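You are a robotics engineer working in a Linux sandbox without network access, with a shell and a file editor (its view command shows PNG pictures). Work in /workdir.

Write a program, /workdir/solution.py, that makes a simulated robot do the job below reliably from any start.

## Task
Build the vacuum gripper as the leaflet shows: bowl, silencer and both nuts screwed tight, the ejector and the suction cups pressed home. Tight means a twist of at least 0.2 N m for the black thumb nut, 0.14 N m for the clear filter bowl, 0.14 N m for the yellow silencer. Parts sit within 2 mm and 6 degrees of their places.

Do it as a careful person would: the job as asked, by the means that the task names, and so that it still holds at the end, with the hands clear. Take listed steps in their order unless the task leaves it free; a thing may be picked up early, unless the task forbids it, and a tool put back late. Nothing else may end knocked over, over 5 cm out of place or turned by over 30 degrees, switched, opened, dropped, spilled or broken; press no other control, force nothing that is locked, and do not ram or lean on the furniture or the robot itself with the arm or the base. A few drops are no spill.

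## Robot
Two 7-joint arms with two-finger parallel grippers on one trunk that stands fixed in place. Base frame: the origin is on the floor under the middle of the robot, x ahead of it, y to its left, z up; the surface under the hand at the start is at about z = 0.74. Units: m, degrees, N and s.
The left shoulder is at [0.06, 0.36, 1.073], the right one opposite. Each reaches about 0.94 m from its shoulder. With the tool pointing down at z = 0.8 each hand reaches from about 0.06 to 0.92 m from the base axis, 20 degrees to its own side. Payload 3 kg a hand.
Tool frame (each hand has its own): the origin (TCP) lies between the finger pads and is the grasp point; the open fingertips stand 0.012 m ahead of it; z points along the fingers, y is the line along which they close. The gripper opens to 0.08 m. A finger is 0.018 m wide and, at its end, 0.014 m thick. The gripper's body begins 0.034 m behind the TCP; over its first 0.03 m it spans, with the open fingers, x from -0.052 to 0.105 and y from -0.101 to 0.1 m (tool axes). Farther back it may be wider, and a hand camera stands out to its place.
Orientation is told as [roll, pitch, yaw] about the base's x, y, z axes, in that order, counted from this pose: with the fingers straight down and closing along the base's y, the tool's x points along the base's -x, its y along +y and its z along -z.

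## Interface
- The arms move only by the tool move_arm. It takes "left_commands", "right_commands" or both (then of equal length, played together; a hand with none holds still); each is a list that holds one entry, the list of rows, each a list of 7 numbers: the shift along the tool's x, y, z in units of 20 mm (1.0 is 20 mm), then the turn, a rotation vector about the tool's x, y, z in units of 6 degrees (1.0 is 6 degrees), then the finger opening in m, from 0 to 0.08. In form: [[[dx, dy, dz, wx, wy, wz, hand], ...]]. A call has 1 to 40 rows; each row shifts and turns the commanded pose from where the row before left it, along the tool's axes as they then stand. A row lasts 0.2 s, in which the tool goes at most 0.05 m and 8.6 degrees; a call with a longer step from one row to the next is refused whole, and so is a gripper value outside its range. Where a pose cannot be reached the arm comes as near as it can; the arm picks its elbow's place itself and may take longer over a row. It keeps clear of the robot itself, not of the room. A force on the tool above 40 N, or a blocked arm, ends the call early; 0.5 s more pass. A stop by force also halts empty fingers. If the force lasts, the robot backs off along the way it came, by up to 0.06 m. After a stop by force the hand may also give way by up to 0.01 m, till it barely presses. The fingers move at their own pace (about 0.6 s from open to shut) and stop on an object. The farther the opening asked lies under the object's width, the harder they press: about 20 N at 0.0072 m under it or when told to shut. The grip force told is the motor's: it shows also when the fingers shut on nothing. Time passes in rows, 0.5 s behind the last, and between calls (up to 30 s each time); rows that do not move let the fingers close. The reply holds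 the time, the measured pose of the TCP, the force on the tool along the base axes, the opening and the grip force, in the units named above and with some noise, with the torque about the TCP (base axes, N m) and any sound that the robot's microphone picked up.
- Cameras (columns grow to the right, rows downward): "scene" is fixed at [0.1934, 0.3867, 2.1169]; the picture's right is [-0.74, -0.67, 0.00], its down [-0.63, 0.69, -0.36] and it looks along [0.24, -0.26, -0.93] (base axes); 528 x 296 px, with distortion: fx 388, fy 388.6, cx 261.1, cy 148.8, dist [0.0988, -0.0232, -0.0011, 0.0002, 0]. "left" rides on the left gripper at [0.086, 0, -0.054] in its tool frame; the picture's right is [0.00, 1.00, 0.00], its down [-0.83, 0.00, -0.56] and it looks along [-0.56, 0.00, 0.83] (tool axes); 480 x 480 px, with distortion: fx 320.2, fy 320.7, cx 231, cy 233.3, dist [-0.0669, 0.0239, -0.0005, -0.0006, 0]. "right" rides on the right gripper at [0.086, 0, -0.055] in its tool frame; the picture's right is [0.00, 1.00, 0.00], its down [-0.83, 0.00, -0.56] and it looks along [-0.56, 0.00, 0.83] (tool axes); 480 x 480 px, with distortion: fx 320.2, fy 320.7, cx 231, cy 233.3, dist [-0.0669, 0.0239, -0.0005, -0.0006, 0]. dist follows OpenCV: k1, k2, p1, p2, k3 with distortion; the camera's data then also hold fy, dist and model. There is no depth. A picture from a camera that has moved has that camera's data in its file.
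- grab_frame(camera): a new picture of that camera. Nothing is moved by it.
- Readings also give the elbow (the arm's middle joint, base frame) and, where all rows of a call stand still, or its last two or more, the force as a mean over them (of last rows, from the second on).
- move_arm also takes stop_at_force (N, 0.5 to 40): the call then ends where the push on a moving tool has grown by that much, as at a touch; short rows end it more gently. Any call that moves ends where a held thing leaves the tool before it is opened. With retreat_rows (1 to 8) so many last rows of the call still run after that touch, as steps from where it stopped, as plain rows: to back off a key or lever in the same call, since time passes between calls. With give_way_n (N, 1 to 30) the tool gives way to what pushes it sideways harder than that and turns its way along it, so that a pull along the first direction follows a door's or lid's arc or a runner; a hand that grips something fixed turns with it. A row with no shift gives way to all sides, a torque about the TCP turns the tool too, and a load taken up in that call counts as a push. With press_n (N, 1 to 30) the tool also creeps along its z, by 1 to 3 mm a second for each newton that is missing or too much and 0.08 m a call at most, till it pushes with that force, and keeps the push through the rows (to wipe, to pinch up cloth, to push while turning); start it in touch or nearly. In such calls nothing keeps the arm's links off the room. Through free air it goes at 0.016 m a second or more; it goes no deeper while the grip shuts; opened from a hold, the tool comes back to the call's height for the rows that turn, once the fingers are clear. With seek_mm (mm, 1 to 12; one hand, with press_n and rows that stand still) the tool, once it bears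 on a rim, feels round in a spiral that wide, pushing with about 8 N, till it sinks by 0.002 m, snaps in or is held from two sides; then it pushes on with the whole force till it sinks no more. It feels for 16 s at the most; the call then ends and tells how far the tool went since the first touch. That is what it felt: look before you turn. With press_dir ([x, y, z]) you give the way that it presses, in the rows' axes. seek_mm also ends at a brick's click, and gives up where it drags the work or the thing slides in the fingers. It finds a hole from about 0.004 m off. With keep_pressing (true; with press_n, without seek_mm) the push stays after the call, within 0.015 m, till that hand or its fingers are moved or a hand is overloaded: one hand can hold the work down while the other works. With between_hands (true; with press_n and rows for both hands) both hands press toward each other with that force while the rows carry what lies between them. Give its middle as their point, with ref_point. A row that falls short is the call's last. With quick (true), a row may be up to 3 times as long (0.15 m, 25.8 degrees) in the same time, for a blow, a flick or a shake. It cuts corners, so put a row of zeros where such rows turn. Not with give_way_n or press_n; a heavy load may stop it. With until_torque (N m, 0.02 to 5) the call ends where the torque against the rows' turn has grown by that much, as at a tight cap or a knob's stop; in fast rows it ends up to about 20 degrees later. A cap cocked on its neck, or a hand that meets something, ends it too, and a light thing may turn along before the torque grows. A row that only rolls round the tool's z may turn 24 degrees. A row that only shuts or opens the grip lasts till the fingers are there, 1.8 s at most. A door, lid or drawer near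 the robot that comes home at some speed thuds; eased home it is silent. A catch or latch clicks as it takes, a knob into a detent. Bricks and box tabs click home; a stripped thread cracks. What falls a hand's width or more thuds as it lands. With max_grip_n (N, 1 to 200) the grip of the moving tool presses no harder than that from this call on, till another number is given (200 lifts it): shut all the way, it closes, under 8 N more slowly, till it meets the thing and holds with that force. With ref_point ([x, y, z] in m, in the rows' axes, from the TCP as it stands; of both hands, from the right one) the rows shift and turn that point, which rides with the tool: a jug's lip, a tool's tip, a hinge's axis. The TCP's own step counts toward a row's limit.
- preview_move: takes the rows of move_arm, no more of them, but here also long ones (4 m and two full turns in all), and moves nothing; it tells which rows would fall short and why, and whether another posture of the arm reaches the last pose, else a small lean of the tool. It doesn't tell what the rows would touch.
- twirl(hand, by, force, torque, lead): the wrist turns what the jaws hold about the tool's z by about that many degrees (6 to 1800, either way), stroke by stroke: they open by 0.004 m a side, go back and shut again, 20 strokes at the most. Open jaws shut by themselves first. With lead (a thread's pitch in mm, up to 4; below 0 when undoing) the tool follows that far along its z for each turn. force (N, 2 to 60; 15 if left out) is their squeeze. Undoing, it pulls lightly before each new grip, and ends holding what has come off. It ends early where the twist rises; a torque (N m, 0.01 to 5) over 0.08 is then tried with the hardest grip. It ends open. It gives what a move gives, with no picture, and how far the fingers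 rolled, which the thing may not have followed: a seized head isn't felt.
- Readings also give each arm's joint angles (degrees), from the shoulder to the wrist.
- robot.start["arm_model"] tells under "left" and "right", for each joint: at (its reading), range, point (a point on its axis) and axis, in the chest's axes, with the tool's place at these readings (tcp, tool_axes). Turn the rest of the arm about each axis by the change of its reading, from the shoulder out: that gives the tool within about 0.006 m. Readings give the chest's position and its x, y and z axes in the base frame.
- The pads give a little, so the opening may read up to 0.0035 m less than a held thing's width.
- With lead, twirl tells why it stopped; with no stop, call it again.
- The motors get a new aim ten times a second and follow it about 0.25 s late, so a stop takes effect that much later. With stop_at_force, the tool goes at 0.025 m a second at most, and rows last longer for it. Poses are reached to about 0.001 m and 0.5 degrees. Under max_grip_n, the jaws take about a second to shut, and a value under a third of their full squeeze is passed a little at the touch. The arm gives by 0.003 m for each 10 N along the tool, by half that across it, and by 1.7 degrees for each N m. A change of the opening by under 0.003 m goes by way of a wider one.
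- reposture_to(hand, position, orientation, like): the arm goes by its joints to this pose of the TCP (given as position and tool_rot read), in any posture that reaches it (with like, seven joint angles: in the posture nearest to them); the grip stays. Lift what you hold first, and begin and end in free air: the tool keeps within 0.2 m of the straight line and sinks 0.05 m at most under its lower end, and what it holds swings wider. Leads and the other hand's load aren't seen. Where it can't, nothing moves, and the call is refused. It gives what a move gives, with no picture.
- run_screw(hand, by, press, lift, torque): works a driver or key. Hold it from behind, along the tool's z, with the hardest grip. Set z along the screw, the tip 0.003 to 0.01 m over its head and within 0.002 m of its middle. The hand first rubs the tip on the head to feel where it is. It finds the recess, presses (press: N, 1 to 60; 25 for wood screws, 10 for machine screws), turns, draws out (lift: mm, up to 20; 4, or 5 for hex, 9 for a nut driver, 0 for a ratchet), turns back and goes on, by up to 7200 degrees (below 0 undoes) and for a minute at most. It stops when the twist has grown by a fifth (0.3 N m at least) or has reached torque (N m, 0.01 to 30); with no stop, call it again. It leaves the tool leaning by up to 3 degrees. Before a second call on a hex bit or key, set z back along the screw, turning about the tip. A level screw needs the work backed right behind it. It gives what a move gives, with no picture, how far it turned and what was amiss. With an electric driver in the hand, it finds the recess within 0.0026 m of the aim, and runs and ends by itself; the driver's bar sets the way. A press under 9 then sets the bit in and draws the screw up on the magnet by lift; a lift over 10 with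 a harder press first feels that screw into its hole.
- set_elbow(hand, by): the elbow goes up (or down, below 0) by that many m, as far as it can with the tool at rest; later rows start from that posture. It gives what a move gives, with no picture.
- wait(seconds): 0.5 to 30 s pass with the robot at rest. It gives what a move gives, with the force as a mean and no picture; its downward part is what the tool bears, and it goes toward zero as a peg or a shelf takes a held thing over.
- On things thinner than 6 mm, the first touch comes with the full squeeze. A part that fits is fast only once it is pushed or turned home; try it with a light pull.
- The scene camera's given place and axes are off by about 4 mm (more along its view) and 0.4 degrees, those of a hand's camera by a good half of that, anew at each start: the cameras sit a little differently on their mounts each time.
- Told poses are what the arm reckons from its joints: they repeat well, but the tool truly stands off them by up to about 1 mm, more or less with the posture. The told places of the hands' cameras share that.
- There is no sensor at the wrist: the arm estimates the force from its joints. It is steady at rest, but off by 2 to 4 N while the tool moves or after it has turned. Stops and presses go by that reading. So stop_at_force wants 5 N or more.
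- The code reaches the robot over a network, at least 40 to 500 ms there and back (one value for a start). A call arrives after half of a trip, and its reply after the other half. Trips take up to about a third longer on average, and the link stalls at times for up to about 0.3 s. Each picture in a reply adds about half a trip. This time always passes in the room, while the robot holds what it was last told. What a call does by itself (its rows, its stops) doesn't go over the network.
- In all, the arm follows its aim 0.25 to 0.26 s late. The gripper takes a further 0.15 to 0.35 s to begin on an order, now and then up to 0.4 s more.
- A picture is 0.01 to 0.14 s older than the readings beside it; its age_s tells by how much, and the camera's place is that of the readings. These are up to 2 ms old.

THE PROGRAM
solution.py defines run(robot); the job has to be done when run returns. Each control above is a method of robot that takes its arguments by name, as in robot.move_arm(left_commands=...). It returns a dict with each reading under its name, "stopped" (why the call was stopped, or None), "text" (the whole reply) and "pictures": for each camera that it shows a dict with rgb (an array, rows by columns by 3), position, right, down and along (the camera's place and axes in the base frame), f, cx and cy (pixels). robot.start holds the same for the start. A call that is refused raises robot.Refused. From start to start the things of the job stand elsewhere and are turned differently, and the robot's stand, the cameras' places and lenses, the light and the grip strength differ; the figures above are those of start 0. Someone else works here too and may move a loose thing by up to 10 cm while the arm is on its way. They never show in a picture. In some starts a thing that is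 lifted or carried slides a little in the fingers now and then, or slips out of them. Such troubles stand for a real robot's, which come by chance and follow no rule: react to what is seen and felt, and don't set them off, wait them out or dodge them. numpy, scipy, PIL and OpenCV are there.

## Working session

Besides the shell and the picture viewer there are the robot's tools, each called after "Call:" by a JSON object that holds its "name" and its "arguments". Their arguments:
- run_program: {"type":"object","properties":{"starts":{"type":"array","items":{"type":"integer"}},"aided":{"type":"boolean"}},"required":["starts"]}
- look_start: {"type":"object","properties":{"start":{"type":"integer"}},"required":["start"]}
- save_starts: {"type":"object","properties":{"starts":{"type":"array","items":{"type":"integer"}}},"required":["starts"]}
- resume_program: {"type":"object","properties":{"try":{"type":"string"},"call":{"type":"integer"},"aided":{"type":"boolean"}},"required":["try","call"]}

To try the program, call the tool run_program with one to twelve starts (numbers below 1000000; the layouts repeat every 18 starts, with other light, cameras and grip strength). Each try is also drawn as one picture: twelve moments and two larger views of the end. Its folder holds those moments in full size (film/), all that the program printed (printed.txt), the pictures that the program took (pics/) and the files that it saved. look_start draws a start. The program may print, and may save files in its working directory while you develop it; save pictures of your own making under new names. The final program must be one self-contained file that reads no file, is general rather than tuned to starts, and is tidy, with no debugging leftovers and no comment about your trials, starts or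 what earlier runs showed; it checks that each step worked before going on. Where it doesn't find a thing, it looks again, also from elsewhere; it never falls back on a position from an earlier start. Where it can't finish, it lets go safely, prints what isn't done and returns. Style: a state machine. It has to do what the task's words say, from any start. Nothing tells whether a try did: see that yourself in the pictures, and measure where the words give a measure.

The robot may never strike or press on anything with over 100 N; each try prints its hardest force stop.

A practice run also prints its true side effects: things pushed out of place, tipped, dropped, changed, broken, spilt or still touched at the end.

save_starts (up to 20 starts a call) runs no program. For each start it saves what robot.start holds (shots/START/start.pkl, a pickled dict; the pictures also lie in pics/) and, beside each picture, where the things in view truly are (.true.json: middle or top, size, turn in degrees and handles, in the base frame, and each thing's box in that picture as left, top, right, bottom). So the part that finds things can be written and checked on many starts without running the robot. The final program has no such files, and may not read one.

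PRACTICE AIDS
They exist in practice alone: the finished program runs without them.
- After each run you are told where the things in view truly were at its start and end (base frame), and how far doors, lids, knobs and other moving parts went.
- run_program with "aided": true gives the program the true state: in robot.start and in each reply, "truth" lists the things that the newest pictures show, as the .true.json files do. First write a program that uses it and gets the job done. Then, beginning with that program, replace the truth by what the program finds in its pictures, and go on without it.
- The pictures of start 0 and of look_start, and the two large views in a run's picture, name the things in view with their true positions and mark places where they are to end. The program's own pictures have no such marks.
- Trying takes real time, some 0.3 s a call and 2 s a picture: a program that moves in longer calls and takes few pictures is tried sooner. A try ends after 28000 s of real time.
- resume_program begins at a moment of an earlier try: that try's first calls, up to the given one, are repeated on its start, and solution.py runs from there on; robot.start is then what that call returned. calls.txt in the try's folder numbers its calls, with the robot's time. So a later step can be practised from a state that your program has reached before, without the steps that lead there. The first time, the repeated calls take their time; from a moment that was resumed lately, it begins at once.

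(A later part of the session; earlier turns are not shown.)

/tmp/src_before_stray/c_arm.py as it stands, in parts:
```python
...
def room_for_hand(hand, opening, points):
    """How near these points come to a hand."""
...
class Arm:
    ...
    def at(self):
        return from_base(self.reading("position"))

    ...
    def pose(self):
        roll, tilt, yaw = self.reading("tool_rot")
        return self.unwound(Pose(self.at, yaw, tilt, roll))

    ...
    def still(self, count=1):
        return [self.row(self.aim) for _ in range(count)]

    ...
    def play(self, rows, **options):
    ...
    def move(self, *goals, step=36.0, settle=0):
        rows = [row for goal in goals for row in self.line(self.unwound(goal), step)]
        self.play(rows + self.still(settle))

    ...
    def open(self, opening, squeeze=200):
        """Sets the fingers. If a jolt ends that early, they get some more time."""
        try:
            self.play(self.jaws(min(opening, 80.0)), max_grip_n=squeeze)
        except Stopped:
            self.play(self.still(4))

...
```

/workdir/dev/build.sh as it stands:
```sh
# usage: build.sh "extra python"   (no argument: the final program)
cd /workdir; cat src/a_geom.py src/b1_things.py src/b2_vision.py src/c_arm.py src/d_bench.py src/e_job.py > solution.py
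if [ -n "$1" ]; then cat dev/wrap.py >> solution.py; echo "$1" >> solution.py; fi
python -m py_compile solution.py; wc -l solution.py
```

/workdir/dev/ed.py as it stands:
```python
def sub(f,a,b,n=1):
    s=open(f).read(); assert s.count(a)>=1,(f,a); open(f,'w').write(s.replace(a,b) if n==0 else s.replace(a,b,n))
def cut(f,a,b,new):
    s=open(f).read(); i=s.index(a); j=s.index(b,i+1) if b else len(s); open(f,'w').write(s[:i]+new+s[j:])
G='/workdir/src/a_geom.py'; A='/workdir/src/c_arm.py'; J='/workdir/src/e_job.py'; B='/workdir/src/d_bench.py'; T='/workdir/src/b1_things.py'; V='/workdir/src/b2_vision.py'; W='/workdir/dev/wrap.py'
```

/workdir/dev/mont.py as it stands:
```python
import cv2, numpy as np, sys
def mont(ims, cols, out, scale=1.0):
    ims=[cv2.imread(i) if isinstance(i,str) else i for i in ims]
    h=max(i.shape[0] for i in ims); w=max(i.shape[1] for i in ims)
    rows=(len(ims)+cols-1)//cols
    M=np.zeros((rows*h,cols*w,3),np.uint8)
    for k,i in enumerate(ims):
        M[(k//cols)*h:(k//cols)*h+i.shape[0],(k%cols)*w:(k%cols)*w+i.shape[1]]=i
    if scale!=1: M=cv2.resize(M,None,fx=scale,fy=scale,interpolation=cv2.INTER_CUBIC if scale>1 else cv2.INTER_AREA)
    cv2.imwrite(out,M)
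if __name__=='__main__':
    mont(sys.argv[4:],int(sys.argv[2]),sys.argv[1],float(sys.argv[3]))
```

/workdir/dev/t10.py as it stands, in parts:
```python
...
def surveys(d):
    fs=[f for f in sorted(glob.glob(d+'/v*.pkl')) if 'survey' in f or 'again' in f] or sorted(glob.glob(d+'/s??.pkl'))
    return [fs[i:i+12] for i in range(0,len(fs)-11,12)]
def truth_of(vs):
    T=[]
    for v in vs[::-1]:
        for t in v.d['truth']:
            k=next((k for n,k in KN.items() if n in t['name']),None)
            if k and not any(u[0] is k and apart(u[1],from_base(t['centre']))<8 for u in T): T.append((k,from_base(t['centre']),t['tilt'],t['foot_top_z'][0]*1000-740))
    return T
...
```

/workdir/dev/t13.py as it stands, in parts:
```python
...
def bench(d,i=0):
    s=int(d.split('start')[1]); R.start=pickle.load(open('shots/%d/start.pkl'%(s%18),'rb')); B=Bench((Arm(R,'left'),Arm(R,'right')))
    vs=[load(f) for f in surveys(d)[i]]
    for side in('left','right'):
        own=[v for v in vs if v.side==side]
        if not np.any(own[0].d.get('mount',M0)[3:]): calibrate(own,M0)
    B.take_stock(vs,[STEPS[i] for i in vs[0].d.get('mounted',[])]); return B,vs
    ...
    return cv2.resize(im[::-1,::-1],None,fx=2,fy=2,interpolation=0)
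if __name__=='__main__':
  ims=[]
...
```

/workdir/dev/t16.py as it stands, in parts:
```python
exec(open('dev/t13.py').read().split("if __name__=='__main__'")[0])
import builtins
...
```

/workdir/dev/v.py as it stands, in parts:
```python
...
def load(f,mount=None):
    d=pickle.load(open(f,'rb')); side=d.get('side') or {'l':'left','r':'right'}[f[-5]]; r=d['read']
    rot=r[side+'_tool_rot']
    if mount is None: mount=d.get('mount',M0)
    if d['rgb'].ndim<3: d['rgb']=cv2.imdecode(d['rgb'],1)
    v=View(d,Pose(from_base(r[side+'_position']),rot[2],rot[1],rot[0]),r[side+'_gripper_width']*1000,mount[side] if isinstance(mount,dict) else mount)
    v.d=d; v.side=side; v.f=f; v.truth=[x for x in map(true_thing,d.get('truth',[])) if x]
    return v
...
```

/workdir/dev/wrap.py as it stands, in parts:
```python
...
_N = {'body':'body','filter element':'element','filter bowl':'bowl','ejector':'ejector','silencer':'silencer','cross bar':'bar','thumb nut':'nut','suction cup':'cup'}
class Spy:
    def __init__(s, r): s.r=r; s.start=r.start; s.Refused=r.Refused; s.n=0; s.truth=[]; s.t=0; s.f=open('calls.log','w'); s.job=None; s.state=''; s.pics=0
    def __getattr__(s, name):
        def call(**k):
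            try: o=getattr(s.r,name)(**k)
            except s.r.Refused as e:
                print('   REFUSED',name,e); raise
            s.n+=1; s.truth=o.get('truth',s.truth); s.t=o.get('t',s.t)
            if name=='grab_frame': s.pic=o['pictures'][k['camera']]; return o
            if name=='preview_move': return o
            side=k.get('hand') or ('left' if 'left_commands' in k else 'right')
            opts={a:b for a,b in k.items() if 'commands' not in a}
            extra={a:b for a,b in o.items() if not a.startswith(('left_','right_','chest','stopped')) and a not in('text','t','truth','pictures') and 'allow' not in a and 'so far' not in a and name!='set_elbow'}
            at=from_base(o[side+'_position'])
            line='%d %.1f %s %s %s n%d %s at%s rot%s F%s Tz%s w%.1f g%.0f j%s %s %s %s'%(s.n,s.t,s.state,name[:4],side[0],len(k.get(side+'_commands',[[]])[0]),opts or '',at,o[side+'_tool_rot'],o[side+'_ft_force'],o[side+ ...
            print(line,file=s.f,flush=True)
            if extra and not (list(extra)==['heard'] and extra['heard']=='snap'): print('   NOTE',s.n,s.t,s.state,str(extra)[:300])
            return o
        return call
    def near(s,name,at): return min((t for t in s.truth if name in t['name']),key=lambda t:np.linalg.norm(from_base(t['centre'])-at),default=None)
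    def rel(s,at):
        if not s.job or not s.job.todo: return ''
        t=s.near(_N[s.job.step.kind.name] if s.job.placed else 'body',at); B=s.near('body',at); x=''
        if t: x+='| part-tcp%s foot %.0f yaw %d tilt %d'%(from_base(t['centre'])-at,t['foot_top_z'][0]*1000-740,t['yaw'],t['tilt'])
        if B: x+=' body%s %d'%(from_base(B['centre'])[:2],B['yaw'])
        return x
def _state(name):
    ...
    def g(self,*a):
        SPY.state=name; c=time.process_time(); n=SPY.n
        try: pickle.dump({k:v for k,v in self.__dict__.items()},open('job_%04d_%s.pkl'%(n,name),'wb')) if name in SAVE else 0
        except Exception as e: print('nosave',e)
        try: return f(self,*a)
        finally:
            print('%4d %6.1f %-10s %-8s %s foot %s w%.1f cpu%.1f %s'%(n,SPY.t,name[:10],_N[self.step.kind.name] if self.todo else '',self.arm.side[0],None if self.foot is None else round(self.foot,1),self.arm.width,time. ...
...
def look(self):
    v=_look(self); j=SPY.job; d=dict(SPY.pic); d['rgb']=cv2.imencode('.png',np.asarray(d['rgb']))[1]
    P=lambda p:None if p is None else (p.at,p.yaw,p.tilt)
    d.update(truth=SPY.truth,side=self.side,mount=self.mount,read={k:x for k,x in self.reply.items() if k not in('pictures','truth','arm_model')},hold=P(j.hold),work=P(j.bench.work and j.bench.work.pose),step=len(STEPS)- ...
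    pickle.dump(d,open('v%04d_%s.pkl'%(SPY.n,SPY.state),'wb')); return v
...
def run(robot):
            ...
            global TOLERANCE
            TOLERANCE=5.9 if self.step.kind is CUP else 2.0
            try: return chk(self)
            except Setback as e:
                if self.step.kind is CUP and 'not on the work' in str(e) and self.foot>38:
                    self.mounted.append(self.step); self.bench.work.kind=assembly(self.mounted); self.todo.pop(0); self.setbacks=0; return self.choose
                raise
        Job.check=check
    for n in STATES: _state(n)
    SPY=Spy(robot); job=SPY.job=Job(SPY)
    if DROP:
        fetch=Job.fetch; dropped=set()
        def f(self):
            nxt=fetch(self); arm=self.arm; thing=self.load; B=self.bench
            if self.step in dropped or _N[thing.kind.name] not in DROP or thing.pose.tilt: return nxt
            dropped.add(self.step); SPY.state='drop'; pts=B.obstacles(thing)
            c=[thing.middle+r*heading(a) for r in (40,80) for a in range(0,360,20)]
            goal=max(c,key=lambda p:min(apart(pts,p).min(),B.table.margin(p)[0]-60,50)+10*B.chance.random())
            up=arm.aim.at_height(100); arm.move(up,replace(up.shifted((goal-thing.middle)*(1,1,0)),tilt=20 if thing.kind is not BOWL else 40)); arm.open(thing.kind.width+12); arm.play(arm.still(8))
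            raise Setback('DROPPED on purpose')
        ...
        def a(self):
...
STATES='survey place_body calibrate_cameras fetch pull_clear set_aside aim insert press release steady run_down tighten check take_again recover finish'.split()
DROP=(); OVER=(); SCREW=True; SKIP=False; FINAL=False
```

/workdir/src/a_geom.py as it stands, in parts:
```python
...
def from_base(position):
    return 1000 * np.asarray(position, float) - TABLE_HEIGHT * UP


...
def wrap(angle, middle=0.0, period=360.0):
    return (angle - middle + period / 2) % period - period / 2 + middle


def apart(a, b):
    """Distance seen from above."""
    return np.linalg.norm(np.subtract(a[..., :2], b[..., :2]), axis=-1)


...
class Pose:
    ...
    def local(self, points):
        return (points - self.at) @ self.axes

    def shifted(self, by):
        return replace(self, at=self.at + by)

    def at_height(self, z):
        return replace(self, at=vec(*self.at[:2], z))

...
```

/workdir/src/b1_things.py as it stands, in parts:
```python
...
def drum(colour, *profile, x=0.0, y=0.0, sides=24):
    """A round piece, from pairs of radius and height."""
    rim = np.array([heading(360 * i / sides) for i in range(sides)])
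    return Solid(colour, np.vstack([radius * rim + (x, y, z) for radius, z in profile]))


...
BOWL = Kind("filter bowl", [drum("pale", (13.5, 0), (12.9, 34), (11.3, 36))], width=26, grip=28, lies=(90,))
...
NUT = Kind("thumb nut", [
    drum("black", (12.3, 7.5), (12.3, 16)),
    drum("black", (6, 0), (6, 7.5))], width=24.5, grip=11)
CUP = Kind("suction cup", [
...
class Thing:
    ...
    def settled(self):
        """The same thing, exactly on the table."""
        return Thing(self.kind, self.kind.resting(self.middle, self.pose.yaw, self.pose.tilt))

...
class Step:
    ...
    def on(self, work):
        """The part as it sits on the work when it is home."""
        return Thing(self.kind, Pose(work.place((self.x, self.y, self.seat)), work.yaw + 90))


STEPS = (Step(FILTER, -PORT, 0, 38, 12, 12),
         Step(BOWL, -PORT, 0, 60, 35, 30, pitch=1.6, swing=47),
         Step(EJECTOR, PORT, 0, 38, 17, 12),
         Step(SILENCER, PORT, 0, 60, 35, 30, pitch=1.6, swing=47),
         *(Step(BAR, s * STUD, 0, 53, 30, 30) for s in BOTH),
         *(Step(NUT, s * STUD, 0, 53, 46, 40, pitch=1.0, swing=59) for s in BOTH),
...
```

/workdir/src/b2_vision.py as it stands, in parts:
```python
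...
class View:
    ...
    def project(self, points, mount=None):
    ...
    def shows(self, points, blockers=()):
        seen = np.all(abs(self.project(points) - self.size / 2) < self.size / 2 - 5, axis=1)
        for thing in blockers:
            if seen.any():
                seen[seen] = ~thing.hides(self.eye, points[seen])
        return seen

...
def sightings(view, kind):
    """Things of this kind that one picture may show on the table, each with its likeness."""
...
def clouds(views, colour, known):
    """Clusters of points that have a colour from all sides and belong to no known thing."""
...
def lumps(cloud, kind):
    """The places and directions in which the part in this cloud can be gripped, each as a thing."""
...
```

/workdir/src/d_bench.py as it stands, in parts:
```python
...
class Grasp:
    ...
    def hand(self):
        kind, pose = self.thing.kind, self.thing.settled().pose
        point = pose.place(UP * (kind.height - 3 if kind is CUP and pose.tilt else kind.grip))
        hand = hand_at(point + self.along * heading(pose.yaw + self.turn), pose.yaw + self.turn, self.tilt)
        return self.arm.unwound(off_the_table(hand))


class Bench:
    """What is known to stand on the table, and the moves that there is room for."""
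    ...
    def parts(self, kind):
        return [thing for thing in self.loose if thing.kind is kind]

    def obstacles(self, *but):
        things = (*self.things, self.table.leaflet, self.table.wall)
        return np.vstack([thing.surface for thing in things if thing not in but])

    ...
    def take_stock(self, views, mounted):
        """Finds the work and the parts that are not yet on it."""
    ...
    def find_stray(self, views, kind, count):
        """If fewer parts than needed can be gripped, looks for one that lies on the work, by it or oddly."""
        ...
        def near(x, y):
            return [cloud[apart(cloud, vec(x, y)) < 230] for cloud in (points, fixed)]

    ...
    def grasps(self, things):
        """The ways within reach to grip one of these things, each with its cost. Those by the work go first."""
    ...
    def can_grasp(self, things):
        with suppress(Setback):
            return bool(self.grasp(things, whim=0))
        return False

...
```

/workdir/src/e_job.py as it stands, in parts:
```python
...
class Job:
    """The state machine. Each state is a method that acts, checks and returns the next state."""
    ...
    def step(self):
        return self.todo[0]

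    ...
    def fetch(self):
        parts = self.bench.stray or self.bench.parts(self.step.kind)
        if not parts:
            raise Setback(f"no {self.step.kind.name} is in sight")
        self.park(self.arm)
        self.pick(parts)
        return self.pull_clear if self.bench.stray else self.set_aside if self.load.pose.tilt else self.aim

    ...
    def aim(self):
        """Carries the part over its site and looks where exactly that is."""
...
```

View /workdir/view/a.png

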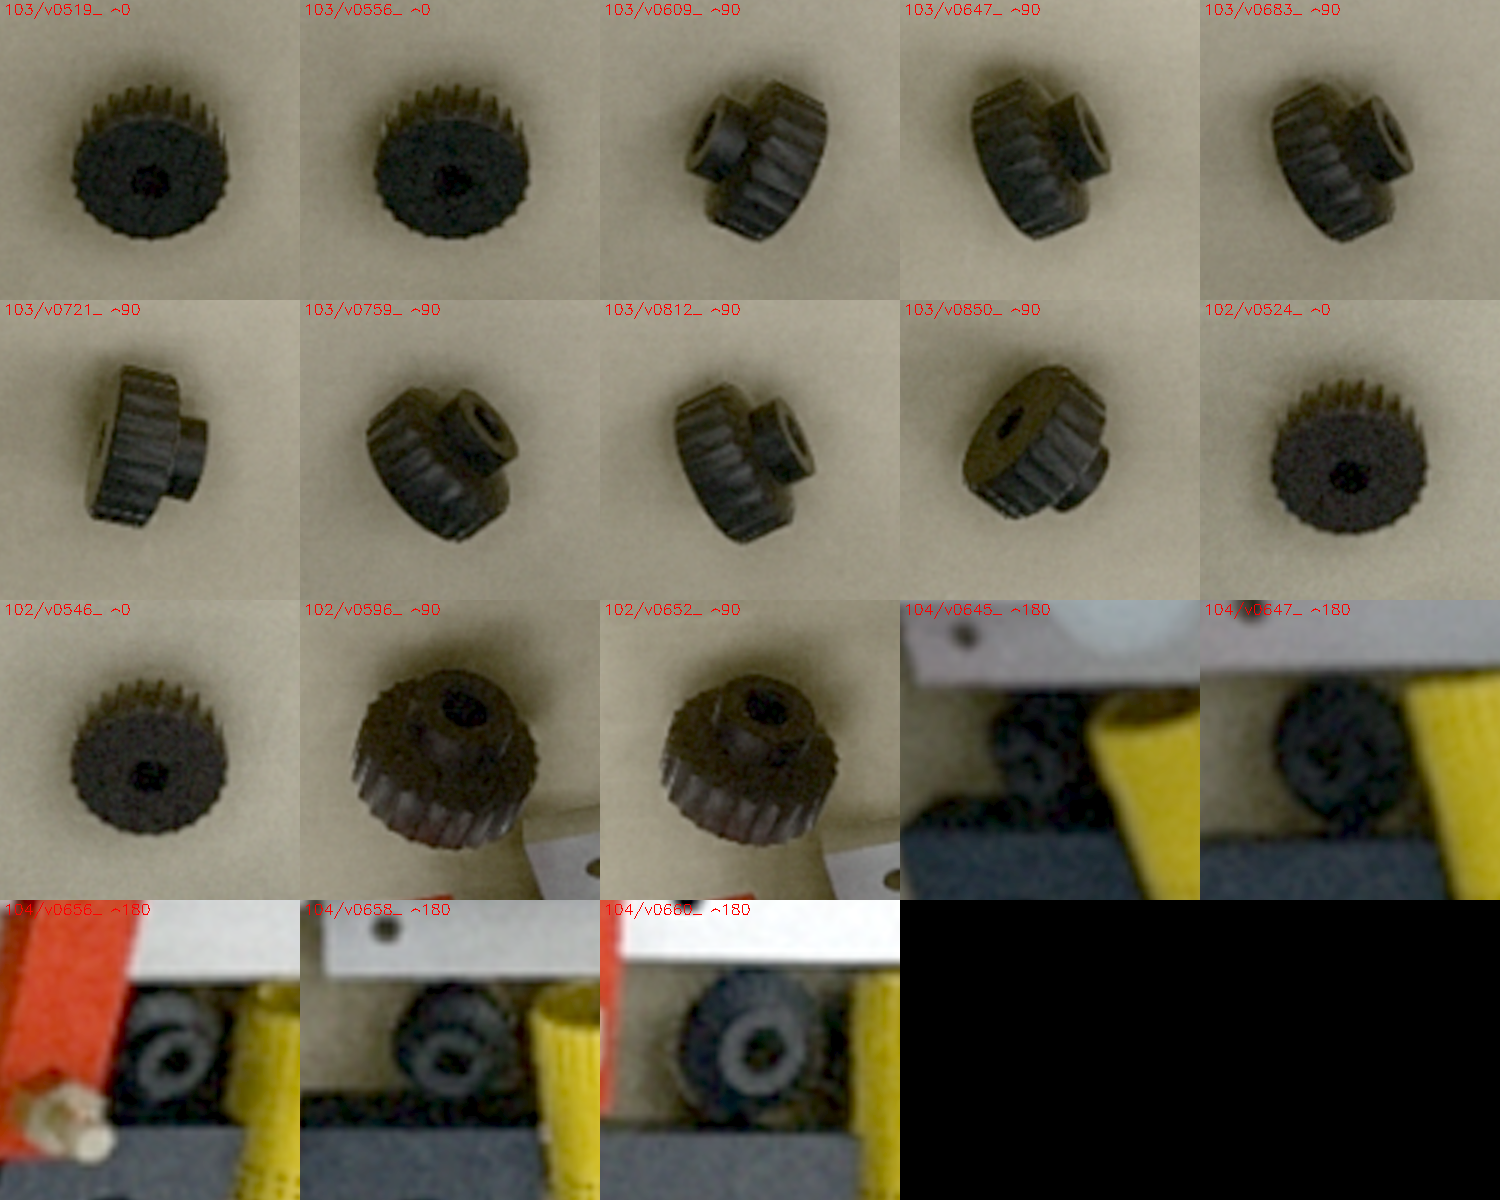

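```bash
cd /workdir && cat > dev/t18.py <<'EOF'
# nut stances in close views
exec(open('dev/v.py').read())
NUT.lies=(90,180)
import re
for d in sys.argv[1:]:
  for f in sorted(glob.glob(d+'/v*fetch.pkl')):
    dd=pickle.load(open(f,'rb'))
    if STEPS[dd['step']].kind is not NUT: continue
    v=load(f)
    for t in v.d['truth']:
        c=from_base(t['centre'])
        if 'nut' in t['name'] and apart(c,v.hand.at)<30:
            print(f[5:24],'true^%d y%d'%(t['tilt'],t['yaw']),' | '.join('^%d y%d L%.2f z%.1f e%.1f'%(s.pose.tilt,wrap(s.pose.yaw),L,s.pose.at[2]-s.settled().pose.at[2],apart(s.middle,c)) for L,s in sightings(v,NUT) if apart(s.middle,c)<20))
EOF
python dev/t18.py runs/027* runs/026* runs/025_start8[2-7]
```

```text
027_start102/v0524_ true^0 y-10 ^0 y0 L0.87 z-0.3 e0.6 | ^90 y-58 L0.76 z0.3 e4.2 | ^180 y0 L0.75 z1.1 e3.8
027_start102/v0546_ true^0 y6 ^0 y0 L0.87 z-0.2 e0.6 | ^90 y-42 L0.76 z0.4 e4.3 | ^180 y0 L0.69 z1.1 e3.9
027_start102/v0596_ true^90 y-120 ^90 y-1 L0.45 z0.2 e5.7
027_start102/v0652_ true^90 y-119 
027_start102/v0707_ true^90 y-118 ^0 y0 L0.59 z0.5 e2.5 | ^90 y-24 L0.66 z0.1 e5.7 | ^180 y0 L0.41 z0.3 e9.6
027_start103/v0519_ true^0 y-14 ^0 y0 L0.87 z0.0 e0.2 | ^90 y-44 L0.73 z0.4 e3.4 | ^180 y0 L0.63 z1.2 e4.9
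027_start103/v0556_ true^0 y-19 ^0 y0 L0.82 z0.0 e0.3 | ^90 y-28 L0.73 z0.3 e3.3 | ^180 y0 L0.63 z0.9 e5.2
027_start103/v0609_ true^90 y-60 ^0 y0 L0.50 z0.3 e3.6 | ^90 y30 L0.77 z0.4 e1.1 | ^180 y0 L0.41 z-0.0 e7.1
027_start103/v0647_ true^90 y42 ^0 y0 L0.41 z0.2 e4.2 | ^90 y-46 L0.67 z-0.0 e1.1 | ^180 y0 L0.41 z0.0 e8.8
027_start103/v0683_ true^90 y16 ^0 y0 L0.48 z0.3 e3.9 | ^90 y-73 L0.75 z0.2 e0.6 | ^180 y0 L0.42 z-0.1 e7.1
027_start103/v0721_ true^90 y-15 ^0 y0 L0.53 z0.2 e3.3 | ^90 y-107 L0.59 z0.2 e1.0 | ^180 y0 L0.50 z0.1 e4.8
027_start103/v0759_ true^90 y0 ^0 y0 L0.57 z0.2 e3.2 | ^90 y-92 L0.79 z0.2 e0.8 | ^180 y0 L0.52 z0.2 e6.9
027_start103/v0812_ true^90 y-1 ^0 y0 L0.53 z0.3 e3.8 | ^90 y-90 L0.78 z0.3 e0.6 | ^180 y0 L0.44 z0.1 e7.4
027_start103/v0850_ true^90 y150 ^0 y0 L0.65 z0.1 e3.0 | ^90 y-121 L0.70 z0.6 e0.8 | ^180 y0 L0.61 z0.4 e4.9
027_start104/v0597_ true^0 y115 ^0 y0 L0.88 z-0.5 e0.9 | ^90 y-50 L0.76 z0.0 e2.9 | ^180 y0 L0.82 z1.1 e5.1
027_start104/v0619_ true^0 y154 ^0 y0 L0.88 z-0.6 e0.5 | ^90 y-45 L0.76 z0.0 e3.5 | ^180 y0 L0.83 z1.2 e4.3
027_start96/v0647_f true^0 y-26 ^0 y0 L0.86 z-0.1 e1.1 | ^90 y-60 L0.78 z0.3 e4.0 | ^180 y0 L0.70 z1.4 e4.1
027_start96/v0672_f true^0 y178 ^0 y0 L0.74 z-0.0 e1.1 | ^90 y-26 L0.75 z0.3 e4.3 | ^180 y0 L0.57 z0.8 e4.7
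027_start96/v0718_f true^0 y114 ^0 y0 L0.78 z0.1 e1.1 | ^90 y-26 L0.71 z0.3 e4.3 | ^180 y0 L0.59 z1.0 e4.2
027_start98/v0484_f true^0 y-28 ^0 y0 L0.78 z-0.3 e0.4 | ^90 y-44 L0.72 z0.2 e3.6 | ^180 y0 L0.70 z1.1 e4.5
027_start98/v0535_f true^0 y-29 ^0 y0 L0.88 z-0.2 e0.9 | ^90 y-45 L0.78 z0.2 e4.1 | ^180 y0 L0.72 z1.5 e4.1
027_start99/v0572_f true^0 y-17 ^0 y0 L0.87 z-0.2 e0.7 | ^90 y-31 L0.76 z0.4 e4.3 | ^180 y0 L0.73 z1.4 e3.5
027_start99/v0596_f true^0 y-72 ^0 y0 L0.86 z-0.2 e0.6 | ^90 y-47 L0.75 z0.2 e3.7 | ^180 y0 L0.67 z1.3 e4.1
026_start94/v0708_f true^0 y107 ^0 y0 L0.88 z-0.2 e0.6 | ^90 y-76 L0.75 z0.3 e4.1 | ^180 y0 L0.77 z1.5 e3.8
026_start94/v0802_f true^0 y15 ^0 y0 L0.72 z-0.3 e0.5 | ^90 y-12 L0.69 z0.1 e4.2 | ^180 y0 L0.59 z1.0 e4.3
026_start95/v0646_f true^0 y-99 ^0 y0 L0.88 z-0.2 e0.7 | ^90 y-44 L0.77 z0.1 e4.2 | ^180 y0 L0.72 z1.1 e4.3
026_start95/v0698_f true^0 y-117 ^0 y0 L0.87 z-0.3 e0.7 | ^90 y-45 L0.77 z0.1 e4.3 | ^180 y0 L0.78 z1.4 e3.7
026_start95/v0722_f true^0 y-125 
026_start96/v0613_f true^0 y178 ^0 y0 L0.76 z0.1 e0.7 | ^90 y-29 L0.66 z0.3 e3.8 | ^180 y0 L0.55 z0.9 e4.8
026_start96/v0665_f true^0 y-26 ^0 y0 L0.87 z0.0 e1.3 | ^90 y-59 L0.77 z0.4 e4.0 | ^180 y0 L0.62 z1.3 e4.6
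026_start97/v0763_f true^0 y-167 ^0 y0 L0.78 z-0.1 e1.2 | ^90 y-29 L0.69 z0.3 e4.7 | ^180 y0 L0.58 z1.0 e3.9
026_start97/v0815_f true^0 y152 
026_start97/v0849_f true^0 y54 ^0 y0 L0.59 z0.0 e0.6 | ^90 y-145 L0.57 z0.2 e2.9 | ^180 y0 L0.47 z0.5 e5.4
026_start97/v0870_f true^0 y152 
026_start97/v0935_f true^0 y152 
025_start82/v0294_f true^0 y-18 ^0 y0 L0.85 z-0.1 e1.5 | ^90 y-26 L0.76 z0.1 e5.1 | ^180 y0 L0.71 z1.3 e3.1
025_start82/v0362_f true^0 y-92 ^0 y0 L0.88 z-0.2 e0.3 | ^90 y-77 L0.76 z0.3 e3.9 | ^180 y0 L0.72 z1.4 e3.9
025_start82/v0415_f true^0 y-90 ^0 y0 L0.87 z-0.2 e1.0 | ^90 y-78 L0.80 z0.3 e4.5 | ^180 y0 L0.72 z1.3 e3.5
025_start83/v0295_f true^0 y-37 ^0 y0 L0.86 z-0.4 e0.7 | ^90 y-42 L0.75 z0.2 e3.0 | ^180 y0 L0.76 z1.4 e4.6
025_start83/v0362_f true^0 y-77 ^0 y0 L0.86 z-0.6 e0.3 | ^90 y-26 L0.75 z0.0 e3.4 | ^180 y0 L0.76 z1.4 e4.1
025_start84/v0289_f true^0 y-10 ^0 y0 L0.84 z-0.4 e2.2 | ^90 y-61 L0.75 z0.1 e5.8 | ^180 y0 L0.75 z1.3 e1.9
025_start84/v0474_f true^0 y6 ^0 y0 L0.87 z-0.4 e2.0 | ^90 y-46 L0.75 z0.1 e5.7 | ^180 y0 L0.77 z1.2 e2.2
025_start85/v0318_f true^0 y-14 ^0 y0 L0.87 z-0.4 e2.0 | ^90 y-44 L0.77 z0.1 e5.7 | ^180 y0 L0.79 z1.3 e2.4
025_start85/v0383_f true^0 y132 ^0 y0 L0.85 z-0.4 e1.9 | ^90 y-29 L0.78 z0.0 e5.3 | ^180 y0 L0.78 z1.3 e3.0
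025_start86/v0295_f true^0 y115 ^0 y0 L0.86 z0.0 e1.2 | ^90 y-47 L0.74 z0.3 e4.7 | ^180 y0 L0.60 z1.3 e3.7
025_start86/v0358_f true^0 y154 ^0 y0 L0.87 z0.1 e0.7 | ^90 y-43 L0.75 z0.4 e4.3 | ^180 y0 L0.61 z1.1 e4.5
025_start87/v0274_f true^0 y111 ^0 y0 L0.80 z-0.2 e1.6 | ^90 y-111 L0.64 z0.2 e5.0 | ^180 y0 L0.64 z0.9 e3.3
025_start87/v0343_f true^0 y47 ^0 y0 L0.87 z-0.3 e1.5 | ^90 y-29 L0.78 z0.4 e5.2 | ^180 y0 L0.75 z1.5 e2.6
025_start87/v0394_f true^0 y45 ^0 y0 L0.78 z-0.2 e1.5 | ^90 y-10 L0.70 z0.0 e4.9 | ^180 y0 L0.58 z1.0 e3.5
```

```bash
cd /workdir && cat > dev/t19.py <<'EOF'
# offline: the survey that begins at or after a call -> strays and grasps.  args: run_start:call
exec(open('dev/t13.py').read().split("if __name__=='__main__'")[0])
def at_call(arg):
    d,n=arg.split(':'); d=glob.glob('runs/%s_start%s'%tuple(d.split('_')))[0]; S=surveys(d)
    i=next(i for i,fs in enumerate(S) if int(os.path.basename(fs[0])[1:5])>=int(n))
    B0,_=bench(d,0); s=int(d.split('start')[1]); B=Bench(B0.arms); B.table=B0.table
    vs=[load(f) for f in S[i]]; mounted=[STEPS[k] for k in vs[0].d['mounted']]; B.take_stock(vs,mounted); B.place=B.work.pose
    return B,vs,mounted
if __name__=='__main__':
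  ims=[]
  for arg in sys.argv[1:]:
    B,vs,mounted=at_call(arg); k=vs[0].d['step']; kind=STEPS[k].kind; need=sum(s.kind is kind for s in STEPS[k:])
    T=[(c,t) for kk,c,t,f in truth_of(vs) if kk is kind]
    print(arg,kind.name,'true',[(B.work.pose.local(c).round(),t) for c,t in T],'found',[(B.work.pose.local(p.middle).round(),p.pose.tilt,B.can_grasp([p])) for p in B.parts(kind)])
    awkward=[t for t in B.parts(kind) if not B.can_grasp([t])]; known=[t for t in (*B.things,B.table.leaflet) if t not in awkward]
    for c in clouds(vs,kind.colour,known):
        if len(c)<8: continue
        L=list(lumps(c,kind)); pts=B.obstacles(*awkward)
        best=max(((room_for_hand(g.hand,g.thing.kind.width+16,pts),g.thing.kind.width,g.tilt) for _,g in B.grasps(L)),default=None)
        print('    cloud',len(c),B.work.pose.local(c.mean(0)).round(),'r%.0f'%apart(c,c.mean(0)).max(),len(L),best)
    B.find_stray(vs,kind,need); print('    stray',len(B.stray))
    c=min((c for c,t in T if all(np.linalg.norm(c-s.on(B.work.pose).middle)>9 for s in mounted)),key=lambda c:apart(c,B.work.middle),default=B.work.middle)
    v=min((v for v in vs if v.shows(c[None],[v.fingers])[0]),key=lambda v:apart(v.eye,c)); p=v.project(c)
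    im=cv2.getRectSubPix(cv2.resize(v.d['rgb'][...,::-1],None,fx=2,fy=2,interpolation=cv2.INTER_CUBIC),(360,360),tuple(float(x) for x in p*2)); cv2.putText(im,arg,(3,14),0,0.5,(0,0,255)); ims.append(im)
  mont(ims,4,'view/a.png')
EOF
python dev/t19.py 027_104:149 027_104:293 027_104:437 027_104:631 027_99:159 027_99:609 027_100:115 027_96:162 027_96:425 027_98:115 027_98:525 027_102:880
```

```text
027_104:149 ejector true [(array([58., 90., 24.]), 90)] found [(array([ 64., 106.,  24.]), np.float64(0.0), True)]
    cloud 208 [54. 83. 17.] r20 2 (np.float64(0.0), np.float64(39.92863008004771), 45)
    cloud 108 [-256.  396.   26.] r34 2 (np.float64(0.0), np.float64(63.0503810257738), 45)
    cloud 51 [-52. 393.  39.] r15 2 (np.float64(0.0), np.float64(12.24180644102277), 45)
    cloud 65 [-123.  395.   38.] r16 2 (np.float64(0.0), np.float64(8.88483290011158), 45)
    cloud 42 [-320.  400.   50.] r20 2 (np.float64(0.0), np.float64(40.76060680129075), 45)
    stray 0
027_104:293 silencer true [(array([ 4., 73., 13.]), 90)] found [(array([ 4., 72., 13.]), np.float64(90.0), False)]
    cloud 576 [ 6. 72. 15.] r28 2 (np.float64(0.0), np.float64(54.05398158699787), 45)
    cloud 50 [-77. 398.  39.] r15 2 (np.float64(0.0), np.float64(16.63249550740711), 45)
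    cloud 67 [-279.  398.   41.] r13 2 (np.float64(0.0), np.float64(29.187217026585575), 36)
    stray 0
027_104:437 cross bar true [(array([-316.,  112.,   13.]), 0), (array([-102.,  -14.,   10.]), 90)] found [(array([-316.,  111.,   13.]), np.float64(0.0), True), (array([-108.,  -15.,   13.]), np.float64(0.0), False)]
    cloud 627 [-114.   -2.   14.] r56 3 (np.float64(4.417296608135063), np.float64(20.384007898078927), -9)
    cloud 390 [57. 94. 17.] r29 2 (np.float64(0.0), np.float64(61.26412621849046), 45)
    cloud 128 [-258.  395.   24.] r41 1 (np.float64(0.0), np.float64(29.54865471449569), 0)
    cloud 52 [-125.  394.   41.] r15 2 (np.float64(0.0), np.float64(8.671498990341355), 45)
    cloud 73 [-54. 397.  40.] r14 2 (np.float64(0.0), np.float64(12.012002239866785), 45)
    cloud 53 [-320.  401.   52.] r22 2 (np.float64(0.0), np.float64(40.8666904346561), 45)
    stray 3
027_104:631 thumb nut true [(array([35., 63.,  8.]), 180), (array([-76.,   0.,  54.]), 0)] found []
    cloud 114 [-103.   -6.   13.] r51 3 (np.float64(0.0), np.float64(13.501546515371697), 45)
    cloud 18 [94.  2.  4.] r17 2 (np.float64(3.805306984538621), np.float64(35.99992430436152), 27)
    cloud 141 [35. 57. 10.] r42 1 (np.float64(0.0), np.float64(25.06072705233791), 45)
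    cloud 8 [ 20. 392.   4.] r9 2 (np.float64(0.0), np.float64(7.824890986719441), 45)
    cloud 10 [-53. 395.  44.] r8 2 (np.float64(0.0), np.float64(8.0), 45)
    cloud 12 [-125.  394.   44.] r9 2 (np.float64(0.0), np.float64(8.800373345797755), 45)
    stray 0
027_99:159 silencer true [(array([109., 104.,  13.]), 90)] found [(array([108., 103.,  13.]), np.float64(90.0), False)]
    cloud 26 [102.  84.  52.] r13 2 (np.float64(24.3758083795834), np.float64(27.309419897253328), -9)
    cloud 585 [110. 102.  14.] r30 2 (np.float64(0.0), np.float64(56.66516265213766), 45)
    cloud 82 [-49. 283.  40.] r18 2 (np.float64(0.0), np.float64(40.128607048524515), -18)
    cloud 37 [153. 287.  39.] r16 2 (np.float64(0.0), np.float64(12.362618549394195), 45)
    stray 0
027_99:609 thumb nut true [(array([-76.,   0.,  54.]), 0), (array([32., 18., 39.]), 10)] found []
    cloud 48 [96. -1.  6.] r26 2 (np.float64(2.3929162447332963), np.float64(48.18090538486316), 36)
    cloud 213 [32. 17. 38.] r19 12 (np.float64(0.0), np.float64(33.12042855452263), 45)
    cloud 29 [135. 111.   7.] r17 2 (np.float64(0.0), np.float64(32.18214725450713), 45)
    cloud 21 [-34. 276.  38.] r10 2 (np.float64(0.0), np.float64(24.14932061116543), -18)
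    cloud 31 [247. 300.   7.] r21 2 (np.float64(0.0), np.float64(4.0), 45)
    cloud 33 [100. 287.  39.] r12 12 (np.float64(0.0), np.float64(22.485557084238117), 45)
    cloud 14 [170. 289.  42.] r6 2 (np.float64(0.0), np.float64(11.855651093851375), 45)
    cloud 8 [-99. 280.  56.] r5 2 (np.float64(0.0), np.float64(12.656090808245747), 0)
    stray 2
027_100:115 ejector true [(array([ -1., -38.,  12.]), 90)] found [(array([ 293., -194.,    6.]), np.float64(90.0), False)]
    cloud 189 [ -1. -37.  14.] r25 2 (np.float64(0.0), np.float64(52.11686854609606), 45)
    cloud 32 [-160. -406.   40.] r14 2 (np.float64(0.0), np.float64(8.206908549756282), 45)
    cloud 66 [ -89. -411.   44.] r15 2 (np.float64(0.0), np.float64(8.786868821947538), 45)
    cloud 44 [  43. -404.   36.] r20 2 (np.float64(0.0), np.float64(40.73835406397082), 45)
    cloud 19 [ 114. -410.   44.] r10 2 (np.float64(0.0), np.float64(20.98860624667404), 45)
    cloud 11 [  99. -424.   61.] r12 2 (np.float64(0.0), np.float64(11.450094843450142), 45)
    stray 0
027_96:162 ejector true [(array([ 51., -29.,  30.]), 0)] found [(array([ 43., -66.,   6.]), np.float64(90.0), True)]
    cloud 92 [ 50. -28.  33.] r7 12 (np.float64(0.0), np.float64(15.271288741664153), 45)
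    cloud 117 [  12. -250.   32.] r22 2 (np.float64(0.0), np.float64(46.93547794898751), 45)
    cloud 129 [  78. -255.   46.] r22 2 (np.float64(0.0), np.float64(45.46867838988984), 45)
    cloud 119 [-119. -267.   37.] r21 2 (np.float64(0.0), np.float64(20.250954460290462), 45)
    cloud 89 [-189. -272.   37.] r18 2 (np.float64(0.0), np.float64(12.033833979378315), 45)
    stray 0
027_96:425 cross bar true [(array([264.,  12.,  13.]), 0), (array([-48.,  -2.,  27.]), 180)] found [(array([263.,  12.,  13.]), np.float64(0.0), True), (array([272., -17.,  13.]), np.float64(0.0), True)]
    cloud 1905 [-48.  -1.  29.] r72 3 (np.float64(2.379536285313481), np.float64(20.859826039262572), 0)
    cloud 87 [ 51. -29.  34.] r9 12 (np.float64(0.0), np.float64(18.42143948443642), 45)
    cloud 122 [  20. -246.   32.] r24 2 (np.float64(0.0), np.float64(50.0470411411911), 45)
    cloud 138 [  86. -249.   47.] r25 2 (np.float64(0.0), np.float64(49.67379584518396), 45)
    cloud 122 [-111. -266.   38.] r18 2 (np.float64(0.0), np.float64(20.27350566506009), 45)
    cloud 98 [-182. -273.   36.] r18 2 (np.float64(0.0), np.float64(12.208178872010393), 45)
    stray 0
027_98:115 ejector true [(array([ 52., -31.,  30.]), 0)] found [(array([ 72., -42.,   6.]), np.float64(90.0), False)]
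    cloud 106 [ 51. -31.  32.] r8 12 (np.float64(0.0), np.float64(18.403486504442405), 45)
    cloud 107 [ 273. -448.   27.] r41 2 (np.float64(0.0), np.float64(57.2843434263376), 45)
    cloud 28 [ 345. -461.   40.] r22 2 (np.float64(0.0), np.float64(36.79824821054267), 45)
    cloud 53 [ 143. -426.   43.] r14 2 (np.float64(0.0), np.float64(8.782902059167057), 45)
    cloud 84 [  72. -417.   43.] r20 2 (np.float64(0.0), np.float64(15.911072638927319), 45)
    stray 0
027_98:525 thumb nut true [(array([-75.,  -0.,  54.]), 0), (array([-33., -42.,  14.]), 180)] found [(array([  25., -157.,    8.]), np.float64(0.0), False)]
    cloud 156 [-34. -43.  11.] r18 12 (np.float64(0.0), np.float64(32.80238578077209), 45)
    cloud 10 [ -63. -351.    3.] r7 2 (np.float64(0.0), np.float64(11.155417527999328), 45)
    cloud 16 [ 144. -424.   45.] r13 2 (np.float64(0.0), np.float64(9.443043177595618), 45)
    cloud 22 [  -5. -400.    7.] r28 2 None
    cloud 12 [  71. -415.   42.] r6 2 (np.float64(0.0), np.float64(9.351059168507255), 45)
    stray 0
027_102:880 suction cup true [(array([ 75., -58.,  60.]), 0), (array([-75., -60.,  12.]), 69), (array([-76.,  58.,  60.]), 0)] found []
    cloud 37 [-36. 449.  28.] r12 2 (np.float64(0.0), np.float64(24.348320183944537), -9)
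    cloud 33 [-102.  457.   46.] r12 2 (np.float64(0.0), np.float64(25.515259513444278), 9)
    cloud 58 [110. 447.  14.] r15 2 (np.float64(0.0), np.float64(20.209407923505935), 45)
    cloud 62 [182. 444.  17.] r17 2 (np.float64(0.0), np.float64(36.028041313112325), -18)
    cloud 26 [-12. 462.  58.] r9 2 (np.float64(0.0), np.float64(11.809050659172168), 45)
    cloud 23 [-78. 472.  73.] r11 2 (np.float64(0.0), np.float64(24.3713092594257), 0)
    cloud 34 [109. 471.  64.] r11 2 (np.float64(0.0), np.float64(13.14257805893418), 45)
    cloud 14 [182. 474.  67.] r15 2 (np.float64(0.0), np.float64(10.349954422158444), 45)
    stray 0
```

View /workdir/view/a.png

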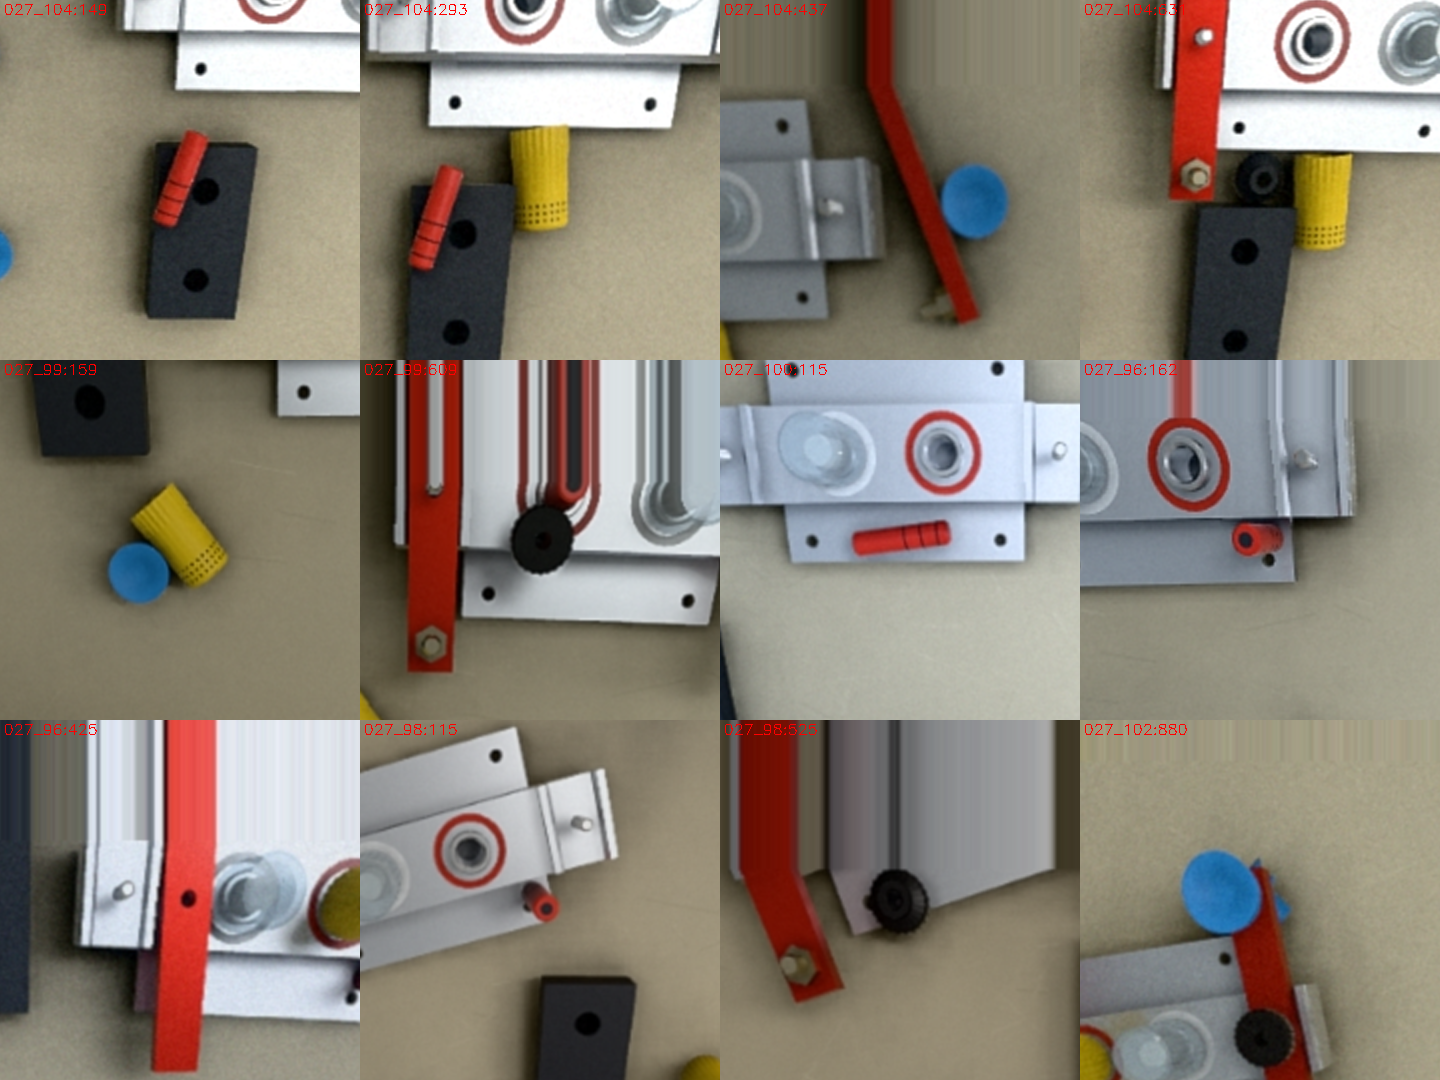

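```bash
cd /workdir && python - <<'EOF'
exec(open('dev/ed.py').read())
sub(T,'''drum("black", (6, 0), (6, 7.5))], width=24.5, grip=11)''','''drum("black", (6.4, 0), (6.4, 7.5))], width=24.5, grip=11, lies=(90, 180))''')
sub(W,"fetch=Job.fetch; dropped=set()","fetch=Job.fetch; dropped=[]")
sub(W,"if self.step in dropped or _N[thing.kind.name] not in DROP or thing.pose.tilt: return nxt\n            dropped.add(self.step);","if dropped.count(self.step)>=DROPS or _N[thing.kind.name] not in DROP or nxt!=self.aim: return nxt\n            dropped.append(self.step); self.setbacks=0;")
sub(W,"up=arm.aim.at_height(100); arm.move(up,replace(up.shifted((goal-thing.middle)*(1,1,0)),tilt=20 if thing.kind is not BOWL else 40)); arm.open(thing.kind.width+12); arm.play(arm.still(8))",
 "up=arm.aim.at_height(DROPZ); arm.move(up,replace(up.shifted((goal-thing.middle)*(1,1,0)),tilt=B.chance.uniform(*DROPTILT))); arm.open(thing.kind.width+12); arm.play(arm.still(8)); arm.look()\n            print('   FELL %s'%thing.kind.name,(lambda t:t and (from_base(t['centre']),t['tilt'],t['yaw']))(SPY.near(_N[thing.kind.name],arm.at)))")
sub(W,"    for n in STATES: _state(n)","    if ONLY: STEPS=tuple(s for s in STEPS if _N[s.kind.name] in ONLY)+tuple(s for s in STEPS if _N[s.kind.name] not in ONLY)\n    if ONLY:\n        ch=Job.choose; Job.choose=lambda s: ch(s) if s.todo and _N[s.step.kind.name] in ONLY else s.finish\n    for n in STATES: _state(n)")
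sub(W,"DROP=(); OVER=()","DROPS=1; DROPZ=100; DROPTILT=(10,40); ONLY=(); DROP=(); OVER=()")
sub(W,"step=len(STEPS)-len(j.todo),mounted=[STEPS.index(m) for m in j.mounted]","step=_I(j.step) if j.todo else 12,mounted=[_I(m) for m in j.mounted]")
sub(W,"class Spy:","_S=STEPS; _I=lambda m:next(i for i,s in enumerate(_S) if (s.kind,s.x,s.y)==(m.kind,m.x,m.y))\nclass Spy:")
EOF
grep -n "STEPS\[" src/*.py; sh dev/build.sh "SCREW=False; SKIP=True; ONLY=('nut',); DROP=('nut',); DROPS=4; DROPTILT=(15,45)"
```

```text
src/d_bench.py:149:        with_bars = Thing(assembly(STEPS[:6]), Pose(vec(0, 0, 0))).surface
1612 solution.py
```

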